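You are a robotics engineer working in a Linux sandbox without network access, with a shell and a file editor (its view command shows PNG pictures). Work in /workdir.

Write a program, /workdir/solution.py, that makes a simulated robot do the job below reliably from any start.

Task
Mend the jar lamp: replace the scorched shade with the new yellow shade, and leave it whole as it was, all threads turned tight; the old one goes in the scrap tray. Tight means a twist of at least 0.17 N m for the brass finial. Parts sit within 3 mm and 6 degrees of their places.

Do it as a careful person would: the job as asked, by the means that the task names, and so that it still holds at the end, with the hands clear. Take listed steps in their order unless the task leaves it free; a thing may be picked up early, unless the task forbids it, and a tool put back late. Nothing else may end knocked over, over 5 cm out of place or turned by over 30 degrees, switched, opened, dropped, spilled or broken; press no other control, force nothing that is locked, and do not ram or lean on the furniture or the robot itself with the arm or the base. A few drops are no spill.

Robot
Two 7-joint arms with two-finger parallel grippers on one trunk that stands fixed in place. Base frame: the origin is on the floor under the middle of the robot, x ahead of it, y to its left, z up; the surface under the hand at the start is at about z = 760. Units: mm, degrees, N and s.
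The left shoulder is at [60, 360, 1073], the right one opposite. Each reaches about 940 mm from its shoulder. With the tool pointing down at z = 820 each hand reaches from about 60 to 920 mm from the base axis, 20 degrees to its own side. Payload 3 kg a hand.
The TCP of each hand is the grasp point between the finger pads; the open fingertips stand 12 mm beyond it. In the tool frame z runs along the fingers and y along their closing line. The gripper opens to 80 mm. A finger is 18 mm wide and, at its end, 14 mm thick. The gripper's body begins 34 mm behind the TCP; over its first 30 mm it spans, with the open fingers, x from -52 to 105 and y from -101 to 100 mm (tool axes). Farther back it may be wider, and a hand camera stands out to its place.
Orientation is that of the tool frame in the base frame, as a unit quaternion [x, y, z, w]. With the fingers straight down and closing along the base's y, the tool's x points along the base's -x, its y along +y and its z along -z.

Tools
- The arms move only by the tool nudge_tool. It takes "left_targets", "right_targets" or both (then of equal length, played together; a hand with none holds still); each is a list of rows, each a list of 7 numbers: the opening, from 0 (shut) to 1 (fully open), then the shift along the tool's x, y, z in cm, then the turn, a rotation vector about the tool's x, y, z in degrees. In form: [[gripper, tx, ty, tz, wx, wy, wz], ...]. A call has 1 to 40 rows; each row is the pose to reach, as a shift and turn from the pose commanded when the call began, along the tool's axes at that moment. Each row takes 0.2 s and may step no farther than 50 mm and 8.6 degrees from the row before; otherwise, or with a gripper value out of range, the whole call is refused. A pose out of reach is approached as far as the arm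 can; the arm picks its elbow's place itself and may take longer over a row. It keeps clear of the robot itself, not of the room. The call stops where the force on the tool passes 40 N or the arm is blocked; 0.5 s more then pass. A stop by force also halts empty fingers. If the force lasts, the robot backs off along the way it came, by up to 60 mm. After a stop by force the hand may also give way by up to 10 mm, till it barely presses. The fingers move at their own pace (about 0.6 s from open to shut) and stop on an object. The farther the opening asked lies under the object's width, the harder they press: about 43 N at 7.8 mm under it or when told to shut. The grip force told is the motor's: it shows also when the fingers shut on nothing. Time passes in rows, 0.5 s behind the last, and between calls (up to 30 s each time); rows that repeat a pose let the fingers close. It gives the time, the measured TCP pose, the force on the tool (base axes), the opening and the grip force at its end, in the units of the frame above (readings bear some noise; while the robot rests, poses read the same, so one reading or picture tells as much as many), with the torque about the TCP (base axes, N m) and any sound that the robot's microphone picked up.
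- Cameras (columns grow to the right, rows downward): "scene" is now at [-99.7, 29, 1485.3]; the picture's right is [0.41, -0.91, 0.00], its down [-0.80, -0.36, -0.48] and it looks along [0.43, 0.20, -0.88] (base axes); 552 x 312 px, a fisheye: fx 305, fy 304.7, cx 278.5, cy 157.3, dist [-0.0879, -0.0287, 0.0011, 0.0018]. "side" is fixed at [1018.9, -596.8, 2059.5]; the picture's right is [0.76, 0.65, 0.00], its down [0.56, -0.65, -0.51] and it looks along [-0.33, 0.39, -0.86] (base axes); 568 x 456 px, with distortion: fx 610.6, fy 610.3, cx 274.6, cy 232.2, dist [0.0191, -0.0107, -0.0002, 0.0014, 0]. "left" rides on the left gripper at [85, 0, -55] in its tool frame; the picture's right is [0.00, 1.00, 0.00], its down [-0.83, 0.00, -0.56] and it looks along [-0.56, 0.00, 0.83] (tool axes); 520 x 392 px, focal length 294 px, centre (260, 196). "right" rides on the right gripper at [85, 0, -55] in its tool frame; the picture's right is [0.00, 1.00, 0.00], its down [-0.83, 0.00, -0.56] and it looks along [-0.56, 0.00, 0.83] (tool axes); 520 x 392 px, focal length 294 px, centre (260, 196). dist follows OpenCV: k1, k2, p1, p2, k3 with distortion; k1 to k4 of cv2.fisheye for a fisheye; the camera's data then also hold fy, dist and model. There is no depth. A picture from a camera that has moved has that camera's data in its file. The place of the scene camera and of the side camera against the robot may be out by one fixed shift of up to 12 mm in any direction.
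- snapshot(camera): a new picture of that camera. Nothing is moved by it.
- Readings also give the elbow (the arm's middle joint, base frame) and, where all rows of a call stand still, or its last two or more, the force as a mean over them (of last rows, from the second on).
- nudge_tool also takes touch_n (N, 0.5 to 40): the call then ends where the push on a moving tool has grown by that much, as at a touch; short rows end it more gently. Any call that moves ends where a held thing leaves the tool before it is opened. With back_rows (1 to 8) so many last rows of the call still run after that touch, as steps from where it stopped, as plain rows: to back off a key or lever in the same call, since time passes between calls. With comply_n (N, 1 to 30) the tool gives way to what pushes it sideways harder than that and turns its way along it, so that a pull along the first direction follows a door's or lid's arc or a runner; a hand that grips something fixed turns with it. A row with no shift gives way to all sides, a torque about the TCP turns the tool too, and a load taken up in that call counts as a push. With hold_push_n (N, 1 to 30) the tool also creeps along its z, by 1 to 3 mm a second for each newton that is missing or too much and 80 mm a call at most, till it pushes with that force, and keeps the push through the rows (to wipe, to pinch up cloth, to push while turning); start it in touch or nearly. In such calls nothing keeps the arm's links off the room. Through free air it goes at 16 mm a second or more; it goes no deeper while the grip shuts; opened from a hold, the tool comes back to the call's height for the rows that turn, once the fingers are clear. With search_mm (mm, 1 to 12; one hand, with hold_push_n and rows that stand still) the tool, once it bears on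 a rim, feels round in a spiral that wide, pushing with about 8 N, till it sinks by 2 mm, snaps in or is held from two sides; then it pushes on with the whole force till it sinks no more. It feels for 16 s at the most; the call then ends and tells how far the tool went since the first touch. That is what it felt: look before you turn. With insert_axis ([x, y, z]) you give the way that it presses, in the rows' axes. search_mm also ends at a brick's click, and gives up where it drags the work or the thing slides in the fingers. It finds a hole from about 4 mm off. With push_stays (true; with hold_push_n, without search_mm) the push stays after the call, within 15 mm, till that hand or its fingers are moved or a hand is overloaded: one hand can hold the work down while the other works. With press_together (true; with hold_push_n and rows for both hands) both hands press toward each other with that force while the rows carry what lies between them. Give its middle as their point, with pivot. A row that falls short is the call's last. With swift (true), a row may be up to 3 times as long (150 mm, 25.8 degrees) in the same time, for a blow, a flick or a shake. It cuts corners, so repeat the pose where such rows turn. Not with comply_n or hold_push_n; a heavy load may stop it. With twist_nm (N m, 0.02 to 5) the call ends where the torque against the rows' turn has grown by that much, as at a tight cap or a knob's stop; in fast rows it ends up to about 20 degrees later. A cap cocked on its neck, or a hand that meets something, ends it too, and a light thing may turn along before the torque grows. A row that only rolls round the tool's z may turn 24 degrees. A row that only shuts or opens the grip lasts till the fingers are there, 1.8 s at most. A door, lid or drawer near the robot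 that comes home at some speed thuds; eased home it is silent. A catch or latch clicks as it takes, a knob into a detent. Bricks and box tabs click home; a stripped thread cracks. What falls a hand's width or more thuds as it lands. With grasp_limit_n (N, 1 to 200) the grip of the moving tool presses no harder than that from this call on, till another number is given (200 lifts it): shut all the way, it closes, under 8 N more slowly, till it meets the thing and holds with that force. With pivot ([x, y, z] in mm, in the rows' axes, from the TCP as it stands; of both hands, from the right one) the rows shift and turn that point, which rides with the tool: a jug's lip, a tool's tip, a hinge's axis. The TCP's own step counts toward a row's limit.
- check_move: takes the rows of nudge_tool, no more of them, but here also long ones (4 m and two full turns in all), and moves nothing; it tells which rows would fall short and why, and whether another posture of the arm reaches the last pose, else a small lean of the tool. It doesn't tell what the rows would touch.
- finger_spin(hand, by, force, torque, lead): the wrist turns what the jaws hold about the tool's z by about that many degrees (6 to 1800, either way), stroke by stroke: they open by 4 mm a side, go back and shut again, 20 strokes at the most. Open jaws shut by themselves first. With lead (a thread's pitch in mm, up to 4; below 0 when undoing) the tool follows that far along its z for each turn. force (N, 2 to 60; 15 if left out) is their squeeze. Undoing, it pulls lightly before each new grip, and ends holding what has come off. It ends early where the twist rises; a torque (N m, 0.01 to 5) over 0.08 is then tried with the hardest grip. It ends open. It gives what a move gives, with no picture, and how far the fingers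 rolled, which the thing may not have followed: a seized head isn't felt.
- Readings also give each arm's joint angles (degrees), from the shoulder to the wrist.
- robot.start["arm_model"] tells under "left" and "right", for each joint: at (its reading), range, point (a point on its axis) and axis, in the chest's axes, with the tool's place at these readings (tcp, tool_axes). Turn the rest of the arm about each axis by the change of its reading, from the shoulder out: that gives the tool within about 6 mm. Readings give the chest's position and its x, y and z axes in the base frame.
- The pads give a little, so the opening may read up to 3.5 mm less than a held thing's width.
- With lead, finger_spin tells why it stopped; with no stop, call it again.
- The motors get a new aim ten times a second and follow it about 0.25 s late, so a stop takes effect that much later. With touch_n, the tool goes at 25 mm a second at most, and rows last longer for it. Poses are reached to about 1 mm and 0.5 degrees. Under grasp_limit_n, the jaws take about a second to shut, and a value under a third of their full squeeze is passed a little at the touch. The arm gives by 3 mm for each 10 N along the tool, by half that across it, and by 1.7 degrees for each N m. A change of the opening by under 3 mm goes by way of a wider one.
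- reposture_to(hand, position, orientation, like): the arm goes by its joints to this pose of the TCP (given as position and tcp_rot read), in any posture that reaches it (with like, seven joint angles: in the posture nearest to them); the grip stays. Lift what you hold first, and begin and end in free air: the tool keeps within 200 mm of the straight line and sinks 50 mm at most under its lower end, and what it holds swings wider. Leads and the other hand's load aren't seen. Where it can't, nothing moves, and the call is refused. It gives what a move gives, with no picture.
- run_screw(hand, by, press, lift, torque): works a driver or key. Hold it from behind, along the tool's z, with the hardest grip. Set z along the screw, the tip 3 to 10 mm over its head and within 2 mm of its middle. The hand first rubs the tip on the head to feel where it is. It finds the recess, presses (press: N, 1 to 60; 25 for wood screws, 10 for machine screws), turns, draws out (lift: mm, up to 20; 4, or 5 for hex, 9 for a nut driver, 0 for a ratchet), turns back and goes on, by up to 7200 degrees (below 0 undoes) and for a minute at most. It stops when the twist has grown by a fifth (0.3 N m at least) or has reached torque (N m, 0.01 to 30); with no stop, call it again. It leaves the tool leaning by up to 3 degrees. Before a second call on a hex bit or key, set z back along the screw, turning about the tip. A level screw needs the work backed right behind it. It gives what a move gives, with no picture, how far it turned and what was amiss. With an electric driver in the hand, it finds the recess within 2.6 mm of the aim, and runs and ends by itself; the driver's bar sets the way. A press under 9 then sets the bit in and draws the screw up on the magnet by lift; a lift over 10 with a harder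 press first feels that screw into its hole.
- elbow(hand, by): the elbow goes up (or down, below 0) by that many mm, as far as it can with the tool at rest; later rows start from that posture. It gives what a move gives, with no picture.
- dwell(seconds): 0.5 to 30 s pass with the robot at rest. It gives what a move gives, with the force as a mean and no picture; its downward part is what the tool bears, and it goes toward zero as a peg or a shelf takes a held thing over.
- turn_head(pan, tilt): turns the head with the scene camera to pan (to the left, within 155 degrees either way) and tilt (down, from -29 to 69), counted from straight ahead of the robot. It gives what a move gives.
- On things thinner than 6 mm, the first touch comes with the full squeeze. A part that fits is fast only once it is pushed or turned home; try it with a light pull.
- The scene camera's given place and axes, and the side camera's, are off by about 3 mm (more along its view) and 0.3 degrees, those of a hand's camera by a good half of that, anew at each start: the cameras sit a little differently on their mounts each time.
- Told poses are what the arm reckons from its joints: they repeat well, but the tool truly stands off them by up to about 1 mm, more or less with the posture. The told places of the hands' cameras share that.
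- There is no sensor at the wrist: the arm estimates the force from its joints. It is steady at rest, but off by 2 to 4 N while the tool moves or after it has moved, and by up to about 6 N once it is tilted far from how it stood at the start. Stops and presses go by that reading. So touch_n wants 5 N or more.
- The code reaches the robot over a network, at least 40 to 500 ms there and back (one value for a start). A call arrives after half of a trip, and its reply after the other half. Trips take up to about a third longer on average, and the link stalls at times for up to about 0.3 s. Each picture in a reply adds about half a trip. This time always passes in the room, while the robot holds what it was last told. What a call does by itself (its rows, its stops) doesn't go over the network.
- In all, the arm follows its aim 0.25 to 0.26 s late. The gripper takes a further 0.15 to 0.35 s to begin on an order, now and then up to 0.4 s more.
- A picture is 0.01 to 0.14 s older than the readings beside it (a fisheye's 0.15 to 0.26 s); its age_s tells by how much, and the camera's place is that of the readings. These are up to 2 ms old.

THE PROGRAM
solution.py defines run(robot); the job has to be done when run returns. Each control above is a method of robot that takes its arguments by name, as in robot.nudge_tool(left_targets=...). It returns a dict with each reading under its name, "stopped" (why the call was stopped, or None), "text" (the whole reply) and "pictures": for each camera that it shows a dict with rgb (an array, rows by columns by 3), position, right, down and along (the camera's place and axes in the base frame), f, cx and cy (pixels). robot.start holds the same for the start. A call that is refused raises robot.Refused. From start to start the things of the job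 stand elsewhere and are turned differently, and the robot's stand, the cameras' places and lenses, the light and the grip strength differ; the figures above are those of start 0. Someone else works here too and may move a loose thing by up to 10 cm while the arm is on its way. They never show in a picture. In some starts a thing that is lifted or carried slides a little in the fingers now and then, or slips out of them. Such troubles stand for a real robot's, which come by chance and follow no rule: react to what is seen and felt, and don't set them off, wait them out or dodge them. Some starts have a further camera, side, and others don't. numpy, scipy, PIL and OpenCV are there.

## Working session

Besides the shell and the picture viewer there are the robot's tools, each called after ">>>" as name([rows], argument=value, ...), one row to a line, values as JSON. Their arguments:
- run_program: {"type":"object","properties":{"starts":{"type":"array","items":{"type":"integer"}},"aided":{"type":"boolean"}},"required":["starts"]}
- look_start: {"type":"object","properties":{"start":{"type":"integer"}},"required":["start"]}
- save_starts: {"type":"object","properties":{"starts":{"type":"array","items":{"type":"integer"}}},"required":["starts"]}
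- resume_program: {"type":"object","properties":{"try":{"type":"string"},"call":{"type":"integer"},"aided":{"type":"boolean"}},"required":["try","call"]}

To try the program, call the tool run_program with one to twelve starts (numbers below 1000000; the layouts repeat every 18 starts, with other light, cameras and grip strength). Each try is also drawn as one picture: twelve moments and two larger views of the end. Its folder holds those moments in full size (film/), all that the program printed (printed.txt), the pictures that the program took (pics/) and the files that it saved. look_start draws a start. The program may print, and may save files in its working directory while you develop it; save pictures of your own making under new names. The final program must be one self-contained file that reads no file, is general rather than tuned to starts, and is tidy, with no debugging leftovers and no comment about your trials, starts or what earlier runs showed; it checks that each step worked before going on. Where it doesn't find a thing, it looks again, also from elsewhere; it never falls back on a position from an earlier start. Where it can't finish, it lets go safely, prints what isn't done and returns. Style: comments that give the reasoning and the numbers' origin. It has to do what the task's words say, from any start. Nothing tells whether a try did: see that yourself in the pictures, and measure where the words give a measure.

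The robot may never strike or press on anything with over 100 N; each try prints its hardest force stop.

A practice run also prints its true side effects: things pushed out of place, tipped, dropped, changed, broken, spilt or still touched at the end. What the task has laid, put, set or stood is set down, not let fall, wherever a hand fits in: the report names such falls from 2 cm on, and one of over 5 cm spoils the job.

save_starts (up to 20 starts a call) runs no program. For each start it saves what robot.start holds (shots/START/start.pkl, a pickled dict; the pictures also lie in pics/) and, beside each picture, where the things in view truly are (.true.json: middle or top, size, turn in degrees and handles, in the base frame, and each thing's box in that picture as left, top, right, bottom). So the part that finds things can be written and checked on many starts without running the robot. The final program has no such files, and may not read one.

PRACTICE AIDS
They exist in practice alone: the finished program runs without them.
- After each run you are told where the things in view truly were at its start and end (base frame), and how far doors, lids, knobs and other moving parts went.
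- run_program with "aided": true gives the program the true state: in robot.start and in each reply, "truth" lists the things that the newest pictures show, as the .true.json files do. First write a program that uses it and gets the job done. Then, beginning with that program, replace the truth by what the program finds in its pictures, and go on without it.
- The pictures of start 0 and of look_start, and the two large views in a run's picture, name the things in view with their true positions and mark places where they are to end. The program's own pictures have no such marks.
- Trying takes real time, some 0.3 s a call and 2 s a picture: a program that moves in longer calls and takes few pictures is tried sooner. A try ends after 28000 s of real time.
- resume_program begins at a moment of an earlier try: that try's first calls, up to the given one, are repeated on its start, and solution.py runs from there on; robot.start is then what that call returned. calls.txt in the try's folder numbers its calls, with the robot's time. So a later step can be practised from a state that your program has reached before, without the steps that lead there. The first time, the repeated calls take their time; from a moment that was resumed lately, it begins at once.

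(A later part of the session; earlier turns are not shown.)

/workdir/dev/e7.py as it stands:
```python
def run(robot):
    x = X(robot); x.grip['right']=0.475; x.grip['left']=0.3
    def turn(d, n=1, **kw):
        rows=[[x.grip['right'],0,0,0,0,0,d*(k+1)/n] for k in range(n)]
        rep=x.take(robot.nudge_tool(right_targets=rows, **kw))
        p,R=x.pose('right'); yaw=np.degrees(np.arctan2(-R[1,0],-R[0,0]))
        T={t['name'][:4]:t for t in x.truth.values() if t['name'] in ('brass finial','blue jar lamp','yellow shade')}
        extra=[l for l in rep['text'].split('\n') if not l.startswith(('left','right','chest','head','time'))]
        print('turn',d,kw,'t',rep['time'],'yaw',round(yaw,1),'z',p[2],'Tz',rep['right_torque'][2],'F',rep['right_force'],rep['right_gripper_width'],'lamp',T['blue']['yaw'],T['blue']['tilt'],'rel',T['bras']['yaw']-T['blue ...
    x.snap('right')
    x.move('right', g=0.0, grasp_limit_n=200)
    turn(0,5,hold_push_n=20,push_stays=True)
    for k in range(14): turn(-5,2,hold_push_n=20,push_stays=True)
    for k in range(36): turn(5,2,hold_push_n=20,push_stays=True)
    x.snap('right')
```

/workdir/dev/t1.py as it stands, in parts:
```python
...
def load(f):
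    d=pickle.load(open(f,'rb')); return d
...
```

View /workdir/start0/pics/000_side.png

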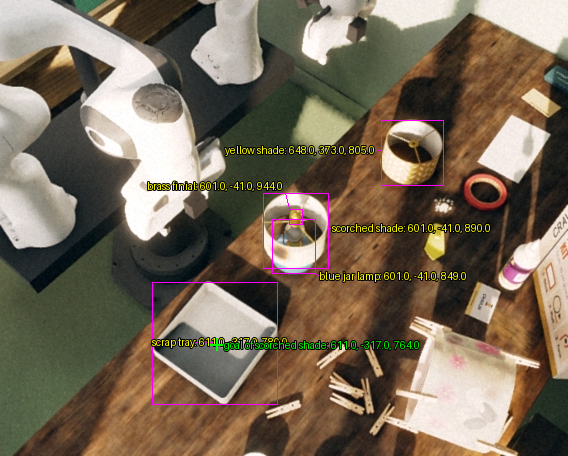

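```bash
cd /workdir && python3 - <<'E'
import json,glob,pickle,numpy as np
L=np.array([60,360]);R=np.array([60,-360])
for s in range(18):
    T={}
    for f in glob.glob(f'shots/{s}/pics/*.true.json'):
        for t in json.load(open(f))['things']:
            if 'centre' in t: T[t['name']]=t
    d=pickle.load(open(f'shots/{s}/start.pkl','rb'))
    o=f'{s:2d} '
    for n in ('blue jar lamp','yellow shade','scrap tray'):
        if n in T:
            c=np.array(T[n]['centre'][:2]); o+=f"{n[:4]} ({c[0]:4.0f},{c[1]:4.0f}) y{T[n]['yaw']:4.0f} dL {np.linalg.norm(c-L):3.0f} dR {np.linalg.norm(c-R):3.0f} | "
        else: o+=n[:4]+' ? | '
    print(o, [round(v) for v in d['left_position']],[round(v) for v in d['right_position']], d['chest position'], list(d['pictures'])[-1:])
E
cat dev/e3.py; cat dev/e4.py
```

```text
 0 blue ( 601, -41) y-105 dL 673 dR 628 | yell ( 648, 373) y-134 dL 588 dR 940 | scra ( 611,-317) y -84 dL 873 dR 553 |  [474, 240, 1150] [508, -255, 1126] [-0.0, -0.0, 1072.8] ['side']
 1 blue ( 638, -61) y -84 dL 715 dR 651 | yell ( 540, 153) y 142 dL 523 dR 703 | scra ( 545,-354) y -99 dL 863 dR 485 |  [515, 189, 1111] [587, -353, 1169] [0.1, 0.1, 1072.9] ['side']
 2 blue ( 553, 173) y -56 dL 527 dR 726 | yell ( 507, 404) y -95 dL 449 dR 885 | scra ( 543,-253) y -82 dL 780 dR 495 |  [423, 353, 1171] [523, -96, 1111] [-0.1, 0.0, 1073.0] ['side']
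 3 blue ( 505, 131) y -95 dL 500 dR 663 | yell ( 607, 375) y -32 dL 547 dR 916 | scra ( 575,-190) y-113 dL 753 dR 542 |  [490, 404, 1178] [658, -75, 1137] [-0.0, -0.0, 1073.1] ['side']
 4 blue ( 637, 214) y-110 dL 595 dR 814 | yell ( 673, 424) y -96 dL 616 dR 995 | scra ( 691,-210) y -75 dL 850 dR 649 |  [452, 364, 1132] [641, -81, 1147] [-0.2, 0.1, 1073.0] ['side']
 5 blue ( 631,  14) y-109 dL 668 dR 683 | yell ( 584, 277) y  73 dL 531 dR 825 | scra ( 604,-232) y-168 dL 804 dR 559 |  [598, 224, 1123] [576, -174, 1139] [0.1, 0.1, 1073.0] ['side']
 6 blue ( 583,  39) y-164 dL 614 dR 658 | yell ( 546, 240) y-119 dL 501 dR 772 | scra ? |  [499, 222, 1193] [572, -176, 1204] [0.0, -0.1, 1073.1] ['side']
 7 blue ( 586, -64) y-143 dL 676 dR 604 | yell ( 618, 161) y-169 dL 592 dR 763 | scra ( 612,-307) y -86 dL 866 dR 555 |  [620, 223, 1159] [521, -339, 1109] [0.0, 0.0, 1073.1] ['side']
 8 blue ( 696, -86) y -67 dL 777 dR 693 | yell ( 629, 116) y  24 dL 619 dR 742 | scra ( 669,-391) y -70 dL 967 dR 610 |  [565, 122, 1151] [570, -370, 1179] [-0.0, -0.1, 1072.9] ['side']
 9 blue ( 573, 141) y-101 dL 558 dR 717 | yell ( 569, 339) y-168 dL 509 dR 865 | scra ( 539,-321) y-121 dL 833 dR 481 |  [495, 371, 1136] [536, -129, 1161] [-0.1, -0.0, 1073.0] ['side']
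10 blue ( 757,  16) y-125 dL 777 dR 792 | yell ( 675, 332) y-139 dL 616 dR 926 | scra ( 679,-191) y -88 dL 829 dR 642 |  [582, 311, 1185] [578, -194, 1108] [-0.1, 0.1, 1072.9] ['side']
11 blue ( 615,  48) y -98 dL 637 dR 689 | yell ( 651, 369) y 132 dL 591 dR 938 | scra ( 651,-291) y -75 dL 879 dR 595 |  [591, 311, 1193] [507, -162, 1119] [0.1, 0.1, 1072.9] ['side']
12 blue ( 773, -45) y-135 dL 820 dR 779 | yell ( 702, 234) y -24 dL 654 dR 875 | scra ( 694,-358) y -90 dL 958 dR 634 |  [507, 142, 1126] [522, -330, 1167] [-0.1, -0.0, 1072.9] ['side']
13 blue ( 699,  15) y-102 dL 726 dR 741 | yell ( 701, 223) y -99 dL 655 dR 866 | scra ? |  [573, 217, 1203] [491, -205, 1197] [0.1, 0.1, 1073.0] ['side']
14 blue ( 804, -77) y 179 dL 863 dR 796 | yell ( 617,   2) y-130 dL 662 dR 664 | scra ? |  [491, 167, 1158] [572, -308, 1193] [0.0, -0.0, 1072.8] ['side']
15 blue ( 674, -45) y -43 dL 736 dR 690 | yell ( 592, 237) y-180 dL 546 dR 800 | scra ? |  [612, 195, 1173] [552, -232, 1216] [0.1, 0.0, 1073.0] ['side']
16 blue ( 611,  44) y -29 dL 635 dR 683 | yell ( 642, 319) y 126 dL 583 dR 894 | scra ( 620,-255) y-103 dL 832 dR 570 |  [594, 234, 1148] [578, -204, 1168] [-0.1, 0.0, 1073.0] ['side']
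17 blue ( 749,   0) y-127 dL 777 dR 777 | yell ( 650, 354) y 141 dL 590 dR 926 | scra ? |  [624, 270, 1127] [507, -254, 1212] [-0.1, -0.1, 1073.0] ['side']
def run(robot):
    x = X(robot); x.grip['right']=0.0
    L = np.array([601,-41,0.])
    p,R = x.pose('right')
    x.move('right', p+[0,0,40]); x.snap('right'); x.tr('fin')
    x.yawto('right', [500,-130,1000], 0, -250+360*0 if False else 250)
    x.snap('right'); x.tr('fin')
    x.move('right', [500,-130,800]); x.snap('right'); x.tr('fin')
    x.move('right', [500,-130,775], touch_n=5); x.snap('right'); x.tr('fin')
    x.move('right', g=0.55); x.move('right'); x.snap('right'); x.tr('fin')
    x.move('right', [500,-130,830]); x.snap('right'); x.tr('fin')
    x.move('right', [500,-130,1000])
    x.look('right', L+[0,0,930], 150, 0, 0); 
    a = np.radians(-15); u = np.array([np.cos(a), np.sin(a), 0])
    x.move('right', L+u*45+[0,0,990], down(-15), g=0.3); x.snap('right')
    x.move('right', L+u*45+[0,0,930]); x.snap('right')
    x.move('right', g=0.0, grasp_limit_n=30); x.move('right'); x.snap('right'); x.tr('sco','lamp')
    x.move('right', L+u*45+[0,0,950], step=5); x.snap('right'); x.tr('sco','lamp')
    x.move('right', L+u*45+[0,0,1060]); x.snap('right'); x.tr('sco','lamp')
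    x.move('right', np.array([611,-317,1060])+u*45); x.snap('right'); x.tr('sco','lamp')
    x.move('right', np.array([611,-317,860])+u*45); x.snap('right'); x.tr('sco','lamp')
    x.move('right', np.array([611,-317,845])+u*45, touch_n=5); x.snap('right'); x.tr('sco','lamp')
    x.move('right', g=0.3); x.move('right'); x.snap('right'); x.tr('sco')
    x.move('right', np.array([611,-317,1000])+u*45); x.snap('right'); x.tr('sco','lamp')
    x.look('left', L+[0,0,930], 150, 0, 0); 
    x.look('left', L+[0,0,930], 120, 0, 25); 
    x.look('left', L+[0,0,930], 120, 0, -25); 
def short(rep):
    print('\n'.join(l for l in rep['text'].split('\n') if not l.startswith(('left_','chest','head','right_joint','right_elbow'))))
def run(robot):
    x = X(robot); x.grip['right']=0.55; x.grip['left']=0.3
    L = np.array([601,-41,0.])
    x.snap('left')
    Y = np.array(x.truth['yellow shade']['centre']); Y[2]=0
    a = np.radians(-44); u = np.array([np.cos(a), np.sin(a), 0])
    x.move('left', Y+u*45+[0,0,905], down(-44), g=0.3)
    x.move('left', Y+u*45+[0,0,845], step=15)
    x.move('left', g=0.0, grasp_limit_n=30)
    x.move('left', Y+u*45+[0,0,1040], step=20)
    a = np.radians(-15); u = np.array([np.cos(a), np.sin(a), 0])
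    x.move('left', L+u*45+[0,0,1040], down(-15), step=20)
    x.move('left', L+u*45+[0,0,955], step=15); x.snap('left'); x.tr('yel')
    x.move('left', L+u*45+[0,0,927], touch_n=5, step=2)
    x.move('left', g=0.3)
    x.move('left', L+u*45+[0,0,1000]); x.snap('left'); x.tr('yel')
    x.move('left', [500,350,1100], down())
    x.move('right', [502,-194,1000], down(0), g=0.42)
    x.move('right', [502,-194,850]); x.snap('right'); x.tr('fin')
    F = np.array(x.truth['brass finial']['centre'])
    x.move('right', F+[0,3,6], touch_n=6)
    x.move('right', g=0.0, grasp_limit_n=30); x.snap('right'); x.tr('fin')
    x.move('right', F+[0,0,220], step=20)
    x.move('right', [601,-41,1000], down(), step=20); x.snap('right'); x.tr('fin')
    x.move('right', [601,-41,968], step=10); x.snap('right'); x.tr('fin')
    x.move('right', [601,-41,950], touch_n=5, step=2); x.snap('right'); x.tr('fin','lamp')
    for i in range(4):
        rep = x.take(robot.finger_spin(hand='right', by=900, force=20, lead=1.0, torque=0.25))
        short(rep)
        x.snap('right'); x.tr('fin','lamp','yel')
        if rep['stopped']: break
```

```bash
cd /workdir && grep -l "^turn" runs/*/printed.txt; for f in $(grep -l "^turn" runs/*/printed.txt); do echo "## $f"; grep "^turn" $f | cut -c1-220 | sed 's/hold_push_n/hp/; s/push_stays/ps/' | head -70; done | head -130; ls runs/014_start0
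```

```text
runs/013_start0/printed.txt
runs/014_start0/printed.txt
## runs/013_start0/printed.txt
turn 2 yaw 34.4 (array([0.29, 0.18, 0.16, 0.11, 0.11]), np.float64(0.17)) 23.8 42.8 None [('blue', 101.0), ('yell', 100.0), ('bras', 80.0)]
turn 2 yaw 32.4 (array([0.28, 0.14, 0.14, 0.14, 0.15]), np.float64(0.17)) 23.8 42.9 None [('blue', 100.0), ('yell', 100.0), ('bras', 78.0)]
turn 2 yaw 30.4 (array([0.12, 0.12, 0.08, 0.05, 0.03]), np.float64(0.08)) 23.8 43.3 None [('blue', 99.0), ('yell', 99.0), ('bras', 77.0)]
turn 2 yaw 28.0 (array([0.06, 0.11, 0.12, 0.12, 0.09]), np.float64(0.1)) 23.8 43.3 None [('blue', 98.0), ('yell', 98.0), ('bras', 75.0)]
turn 4 yaw 24.0 (array([ 0.03, -0.01, -0.04, -0.05, -0.03]), np.float64(-0.02)) 23.8 43.0 None [('blue', 96.0), ('yell', 95.0), ('bras', 72.0)]
turn -2 yaw 25.5 (array([-0.06, -0.02,  0.  ,  0.01,  0.  ]), np.float64(-0.014)) 23.8 43.3 None [('blue', 97.0), ('yell', 96.0), ('bras', 73.0)]
turn -2 yaw 27.9 (array([-0.1 , -0.09, -0.08, -0.06, -0.06]), np.float64(-0.078)) 23.8 42.8 None [('blue', 99.0), ('yell', 99.0), ('bras', 75.0)]
turn -2 yaw 30.0 (array([0.04, 0.04, 0.03, 0.1 , 0.  ]), np.float64(0.042)) 23.8 43.6 None [('blue', 101.0), ('yell', 101.0), ('bras', 77.0)]
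turn -2 yaw 31.7 (array([0.01, 0.01, 0.02, 0.09, 0.05]), np.float64(0.036)) 23.8 42.9 None [('blue', 103.0), ('yell', 102.0), ('bras', 79.0)]
turn -2 yaw 33.8 (array([-0.11, -0.06, -0.09, -0.12,  0.01]), np.float64(-0.074)) 23.8 43.0 None [('blue', 105.0), ('yell', 104.0), ('bras', 81.0)]
turn -4 yaw 37.6 (array([-0.04, -0.05, -0.02, -0.04, -0.02]), np.float64(-0.034)) 23.8 43.0 None [('blue', 107.0), ('yell', 106.0), ('bras', 84.0)]
turn -4 yaw 41.7 (array([-0.11, -0.08, -0.12, -0.07, -0.04]), np.float64(-0.084)) 23.8 43.2 None [('blue', 111.0), ('yell', 110.0), ('bras', 88.0)]
turn -4 yaw 45.6 (array([0.01, 0.09, 0.06, 0.07, 0.06]), np.float64(0.058)) 23.8 42.7 None [('blue', 114.0), ('yell', 113.0), ('bras', 91.0)]
turn -4 yaw 49.4 (array([-0.03, -0.04, -0.04,  0.  , -0.03]), np.float64(-0.028)) 23.8 42.6 None [('blue', 116.0), ('yell', 115.0), ('bras', 94.0)]
turn -6 yaw 55.7 (array([0.11, 0.11, 0.06, 0.06, 0.01]), np.float64(0.07)) 23.8 42.7 None [('blue', 121.0), ('yell', 120.0), ('bras', 100.0)]
turn -6 yaw 61.8 (array([-0.07, -0.05,  0.01, -0.01, -0.01]), np.float64(-0.026)) 23.8 43.4 None [('blue', 126.0), ('yell', 126.0), ('bras', 106.0)]
turn -10 yaw 71.8 (array([0.07, 0.06, 0.05, 0.06, 0.06]), np.float64(0.06)) 23.8 42.9 None [('blue', 136.0), ('yell', 136.0), ('bras', 116.0)]
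turn -10 yaw 81.6 (array([ 0.06, -0.02, -0.02,  0.02,  0.07]), np.float64(0.022)) 23.8 42.7 None [('blue', 143.0), ('yell', 143.0), ('bras', 126.0)]
turn 10 yaw 72.0 (array([0.08, 0.03, 0.04, 0.01, 0.01]), np.float64(0.034)) 23.8 43.3 None [('blue', 141.0), ('yell', 140.0), ('bras', 119.0)]
turn 10 yaw 62.1 (array([ 0.06, -0.01,  0.02,  0.03,  0.07]), np.float64(0.034)) 23.8 43.2 None [('blue', 135.0), ('yell', 134.0), ('bras', 110.0)]
turn 6 yaw 56.3 (array([0.13, 0.09, 0.06, 0.04, 0.08]), np.float64(0.08)) 23.8 43.0 None [('blue', 129.0), ('yell', 129.0), ('bras', 104.0)]
turn 4 yaw 52.0 (array([0.05, 0.02, 0.03, 0.05, 0.05]), np.float64(0.04)) 23.8 42.3 None [('blue', 125.0), ('yell', 125.0), ('bras', 100.0)]
turn 4 yaw 48.1 (array([ 0.07,  0.06,  0.07, -0.01,  0.02]), np.float64(0.042)) 23.8 43.3 None [('blue', 121.0), ('yell', 121.0), ('bras', 96.0)]
turn 4 yaw 43.9 (array([0.1 , 0.08, 0.05, 0.02, 0.06]), np.float64(0.062)) 23.8 42.6 None [('blue', 117.0), ('yell', 117.0), ('bras', 92.0)]
turn 4 yaw 40.0 (array([0.09, 0.11, 0.11, 0.1 , 0.09]), np.float64(0.1)) 23.8 43.1 None [('blue', 113.0), ('yell', 113.0), ('bras', 88.0)]
turn 4 yaw 36.1 (array([0.1 , 0.1 , 0.15, 0.12, 0.1 ]), np.float64(0.114)) 23.8 43.6 None [('blue', 110.0), ('yell', 110.0), ('bras', 85.0)]
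turn 4 yaw 31.9 (array([-0.04,  0.04,  0.  ,  0.09,  0.05]), np.float64(0.028)) 23.8 43.2 None [('blue', 107.0), ('yell', 106.0), ('bras', 81.0)]
turn 4 yaw 28.1 (array([0.08, 0.03, 0.07, 0.12, 0.05]), np.float64(0.07)) 23.8 43.4 None [('blue', 102.0), ('yell', 102.0), ('bras', 77.0)]
turn 4 yaw 23.8 (array([0.08, 0.11, 0.05, 0.07, 0.12]), np.float64(0.086)) 23.8 42.9 None [('blue', 98.0), ('yell', 98.0), ('bras', 73.0)]
## runs/014_start0/printed.txt
turn 0 {'hp': 20, 'ps': True} t 546.2 yaw 35.6 z 953.0 Tz 0.09 F [-6.3, -5.5, 20.0] 23.8 lamp 101.0 0 rel -20.0 shade -1.0 []
turn -5 {'hp': 20, 'ps': True} t 547.2 yaw 40.4 z 953.2 Tz -0.03 F [-0.9, -4.3, 19.4] 23.8 lamp 104.0 0 rel -19.0 shade 0.0 []
turn -5 {'hp': 20, 'ps': True} t 548.2 yaw 45.5 z 953.1 Tz -0.05 F [-1.4, -3.2, 19.6] 23.8 lamp 104.0 0 rel -15.0 shade 0.0 []
turn -5 {'hp': 20, 'ps': True} t 549.3 yaw 50.6 z 953.0 Tz -0.01 F [-0.2, -3.4, 19.2] 23.8 lamp 104.0 0 rel -10.0 shade 0.0 []
turn -5 {'hp': 20, 'ps': True} t 550.3 yaw 55.5 z 952.9 Tz 0.02 F [-0.5, -3.3, 20.6] 23.8 lamp 104.0 0 rel -5.0 shade 0.0 []
turn -5 {'hp': 20, 'ps': True} t 551.2 yaw 60.6 z 952.9 Tz -0.07 F [0.3, -3.9, 19.3] 23.8 lamp 105.0 0 rel -1.0 shade -1.0 []
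turn -5 {'hp': 20, 'ps': True} t 552.2 yaw 65.5 z 952.9 Tz 0.07 F [-1.4, -2.9, 19.4] 23.8 lamp 105.0 0 rel 4.0 shade -1.0 []
turn -5 {'hp': 20, 'ps': True} t 553.2 yaw 70.6 z 952.8 Tz -0.02 F [-0.5, -2.3, 19.6] 23.8 lamp 105.0 0 rel 9.0 shade -1.0 []
turn -5 {'hp': 20, 'ps': True} t 554.2 yaw 75.8 z 952.8 Tz -0.02 F [-1.5, -2.8, 19.9] 23.8 lamp 105.0 0 rel 14.0 shade -1.0 []
turn -5 {'hp': 20, 'ps': True} t 555.1 yaw 80.5 z 952.8 Tz 0.04 F [-2.8, -4.5, 20.8] 23.8 lamp 105.0 0 rel 19.0 shade -1.0 []
turn -5 {'hp': 20, 'ps': True} t 556.1 yaw 85.5 z 952.8 Tz 0.04 F [-0.3, -5.7, 20.9] 23.8 lamp 105.0 0 rel 24.0 shade -1.0 []
turn -5 {'hp': 20, 'ps': True} t 557.1 yaw 90.6 z 952.7 Tz 0.02 F [-0.2, -5.4, 20.6] 23.8 lamp 105.0 0 rel 29.0 shade -1.0 []
turn -5 {'hp': 20, 'ps': True} t 558.1 yaw 95.5 z 952.8 Tz 0.04 F [-1.3, -4.1, 21.6] 23.8 lamp 105.0 0 rel 34.0 shade -1.0 []
turn -5 {'hp': 20, 'ps': True} t 559.0 yaw 100.7 z 952.8 Tz 0.06 F [0.2, -4.8, 20.2] 23.8 lamp 105.0 0 rel 39.0 shade -1.0 []
turn -5 {'hp': 20, 'ps': True} t 560.0 yaw 105.5 z 952.8 Tz -0.13 F [-0.2, -2.9, 19.5] 23.8 lamp 105.0 0 rel 44.0 shade -1.0 []
turn 5 {'hp': 20, 'ps': True} t 561.0 yaw 101.1 z 952.8 Tz 0.0 F [1.8, -4.1, 19.3] 23.8 lamp 105.0 0 rel 40.0 shade -1.0 []
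turn 5 {'hp': 20, 'ps': True} t 562.0 yaw 96.2 z 952.8 Tz -0.05 F [2.1, -5.6, 21.3] 23.8 lamp 105.0 0 rel 35.0 shade -1.0 []
turn 5 {'hp': 20, 'ps': True} t 562.9 yaw 90.8 z 952.7 Tz 0.07 F [2.7, -3.5, 19.3] 23.8 lamp 105.0 0 rel 29.0 shade -1.0 []
turn 5 {'hp': 20, 'ps': True} t 563.9 yaw 85.7 z 952.7 Tz -0.04 F [1.4, -3.8, 19.7] 23.8 lamp 105.0 0 rel 24.0 shade -1.0 []
turn 5 {'hp': 20, 'ps': True} t 564.9 yaw 80.7 z 952.0 Tz -0.05 F [-0.5, -2.3, 19.4] 23.8 lamp 105.0 0 rel 19.0 shade -1.0 []
turn 5 {'hp': 20, 'ps': True} t 565.9 yaw 75.9 z 952.0 Tz 0.04 F [1.1, -3.0, 19.3] 23.8 lamp 105.0 0 rel 15.0 shade -1.0 []
turn 5 {'hp': 20, 'ps': True} t 566.8 yaw 70.9 z 952.0 Tz 0.03 F [-0.5, -2.1, 20.1] 23.8 lamp 105.0 0 rel 10.0 shade -1.0 []
turn 5 {'hp': 20, 'ps': True} t 567.8 yaw 66.1 z 951.9 Tz 0.0 F [-0.6, -3.0, 20.1] 23.8 lamp 105.0 0 rel 5.0 shade -1.0 []
turn 5 {'hp': 20, 'ps': True} t 568.8 yaw 60.9 z 951.8 Tz 0.13 F [1.2, -3.0, 19.1] 23.8 lamp 105.0 0 rel 0.0 shade -1.0 []
turn 5 {'hp': 20, 'ps': True} t 569.8 yaw 56.0 z 951.8 Tz 0.01 F [-3.6, -4.0, 22.9] 23.8 lamp 105.0 0 rel -5.0 shade -1.0 []
turn 5 {'hp': 20, 'ps': True} t 570.7 yaw 51.2 z 951.7 Tz 0.15 F [2.8, -2.7, 17.7] 23.8 lamp 105.0 0 rel -10.0 shade -1.0 []
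turn 5 {'hp': 20, 'ps': True} t 571.7 yaw 46.4 z 951.5 Tz 0.16 F [-1.0, -4.4, 18.7] 23.8 lamp 105.0 0 rel -14.0 shade -1.0 []
turn 5 {'hp': 20, 'ps': True} t 572.7 yaw 41.2 z 951.6 Tz 0.25 F [1.9, -3.0, 19.6] 23.8 lamp 104.0 0 rel -17.0 shade 0.0 []
turn 5 {'hp': 20, 'ps': True} t 573.7 yaw 36.5 z 951.5 Tz 0.21 F [1.9, -3.6, 19.0] 23.8 lamp 104.0 0 rel -21.0 shade 0.0 []
turn 5 {'hp': 20, 'ps': True} t 574.6 yaw 31.5 z 951.4 Tz 0.38 F [2.7, -3.2, 17.8] 24.0 lamp 104.0 0 rel -24.0 shade 0.0 []
turn 5 {'hp': 20, 'ps': True} t 575.6 yaw 26.7 z 951.3 Tz 0.43 F [3.1, -4.1, 20.2] 24.0 lamp 104.0 0 rel -28.0 shade 0.0 []
turn 5 {'hp': 20, 'ps': True} t 576.6 yaw 21.6 z 951.1 Tz 0.34 F [2.6, -3.6, 20.2] 24.0 lamp 104.0 0 rel -28.0 shade -1.0 []
turn 5 {'hp': 20, 'ps': True} t 577.6 yaw 16.2 z 950.9 Tz 0.2 F [4.1, -2.9, 20.7] 24.0 lamp 103.0 0 rel -28.0 shade 0.0 []
turn 5 {'hp': 20, 'ps': True} t 578.5 yaw 11.5 z 950.5 Tz 0.26 F [3.3, -2.2, 18.5] 24.0 lamp 103.0 0 rel -29.0 shade -1.0 []
turn 5 {'hp': 20, 'ps': True} t 579.5 yaw 6.5 z 950.0 Tz 0.29 F [0.4, -5.8, 19.9] 24.0 lamp 102.0 0 rel -29.0 shade -1.0 []
turn 5 {'hp': 20, 'ps': True} t 580.5 yaw 1.6 z 949.6 Tz 0.35 F [-0.9, -3.0, 19.7] 24.0 lamp 101.0 0 rel -30.0 shade -1.0 []
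turn 5 {'hp': 20, 'ps': True} t 581.5 yaw -3.6 z 949.0 Tz 0.31 F [1.7, -5.5, 19.1] 23.8 lamp 101.0 0 rel -30.0 shade -1.0 []
turn 5 {'hp': 20, 'ps': True} t 582.4 yaw -8.7 z 948.5 Tz 0.28 F [0.5, -6.5, 19.7] 23.8 lamp 100.0 0 rel -30.0 shade 0.0 []
turn 5 {'hp': 20, 'ps': True} t 583.4 yaw -13.4 z 948.0 Tz 0.38 F [1.1, -6.1, 18.8] 23.8 lamp 100.0 0 rel -30.0 shade -1.0 []
turn 5 {'hp': 20, 'ps': True} t 584.4 yaw -18.6 z 947.6 Tz 0.15 F [-5.2, -5.3, 20.3] 23.8 lamp 97.0 0 rel -31.0 shade -1.0 []
turn 5 {'hp': 20, 'ps': True} t 585.4 yaw -23.3 z 947.3 Tz 0.36 F [-4.5, -4.6, 18.6] 24.0 lamp 96.0 0 rel -31.0 shade -1.0 []
turn 5 {'hp': 20, 'ps': True} t 586.3 yaw -28.6 z 946.8 Tz 0.12 F [-2.8, -3.4, 16.5] 24.0 lamp 96.0 0 rel -31.0 shade -1.0 []
turn 5 {'hp': 20, 'ps': True} t 587.3 yaw -33.5 z 946.3 Tz 0.37 F [-4.4, -3.9, 20.1] 24.0 lamp 96.0 0 rel -31.0 shade -1.0 []
turn 5 {'hp': 20, 'ps': True} t 588.3 yaw -38.4 z 945.8 Tz 0.42 F [-2.9, -3.6, 19.5] 24.0 lamp 96.0 0 rel -32.0 shade -1.0 []
turn 5 {'hp': 20, 'ps': True} t 589.2 yaw -43.2 z 945.8 Tz 0.39 F [-3.9, -3.0, 20.6] 24.0 lamp 93.0 0 rel -32.0 shade -1.0 []
turn 5 {'hp': 20, 'ps': True} t 590.4 yaw -48.4 z 945.3 Tz 0.4 F [-4.2, -1.8, 19.3] 24.0 lamp 93.0 0 rel -32.0 shade -1.0 []
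turn 5 {'hp': 20, 'ps': True} t 591.4 yaw -53.7 z 944.8 Tz 0.31 F [-5.3, -4.7, 19.0] 24.0 lamp 92.0 0 rel -32.0 shade 0.0 []
turn 5 {'hp': 20, 'ps': True} t 592.4 yaw -58.2 z 944.3 Tz 0.36 F [-3.9, -0.3, 18.6] 24.0 lamp 90.0 0 rel -32.0 shade 0.0 []
turn 5 {'hp': 20, 'ps': True} t 593.5 yaw -63.3 z 944.3 Tz 0.43 F [-6.4, -2.0, 21.5] 24.0 lamp 90.0 0 rel -33.0 shade -1.0 []
turn 5 {'hp': 20, 'ps': True} t 594.5 yaw -68.5 z 944.0 Tz 0.28 F [-3.4, -0.3, 19.7] 24.0 lamp 89.0 0 rel -33.0 shade -1.0 []
turn 5 {'hp': 20, 'ps': True} t 595.6 yaw -73.4 z 943.8 Tz 0.33 F [-3.7, -0.2, 19.5] 24.0 lamp 88.0 0 rel -33.0 shade -1.0 []
calls.txt
film
film.png
pics
printed.txt
snap_000_right_.pkl
snap_001_right_.pkl
solution.py
```

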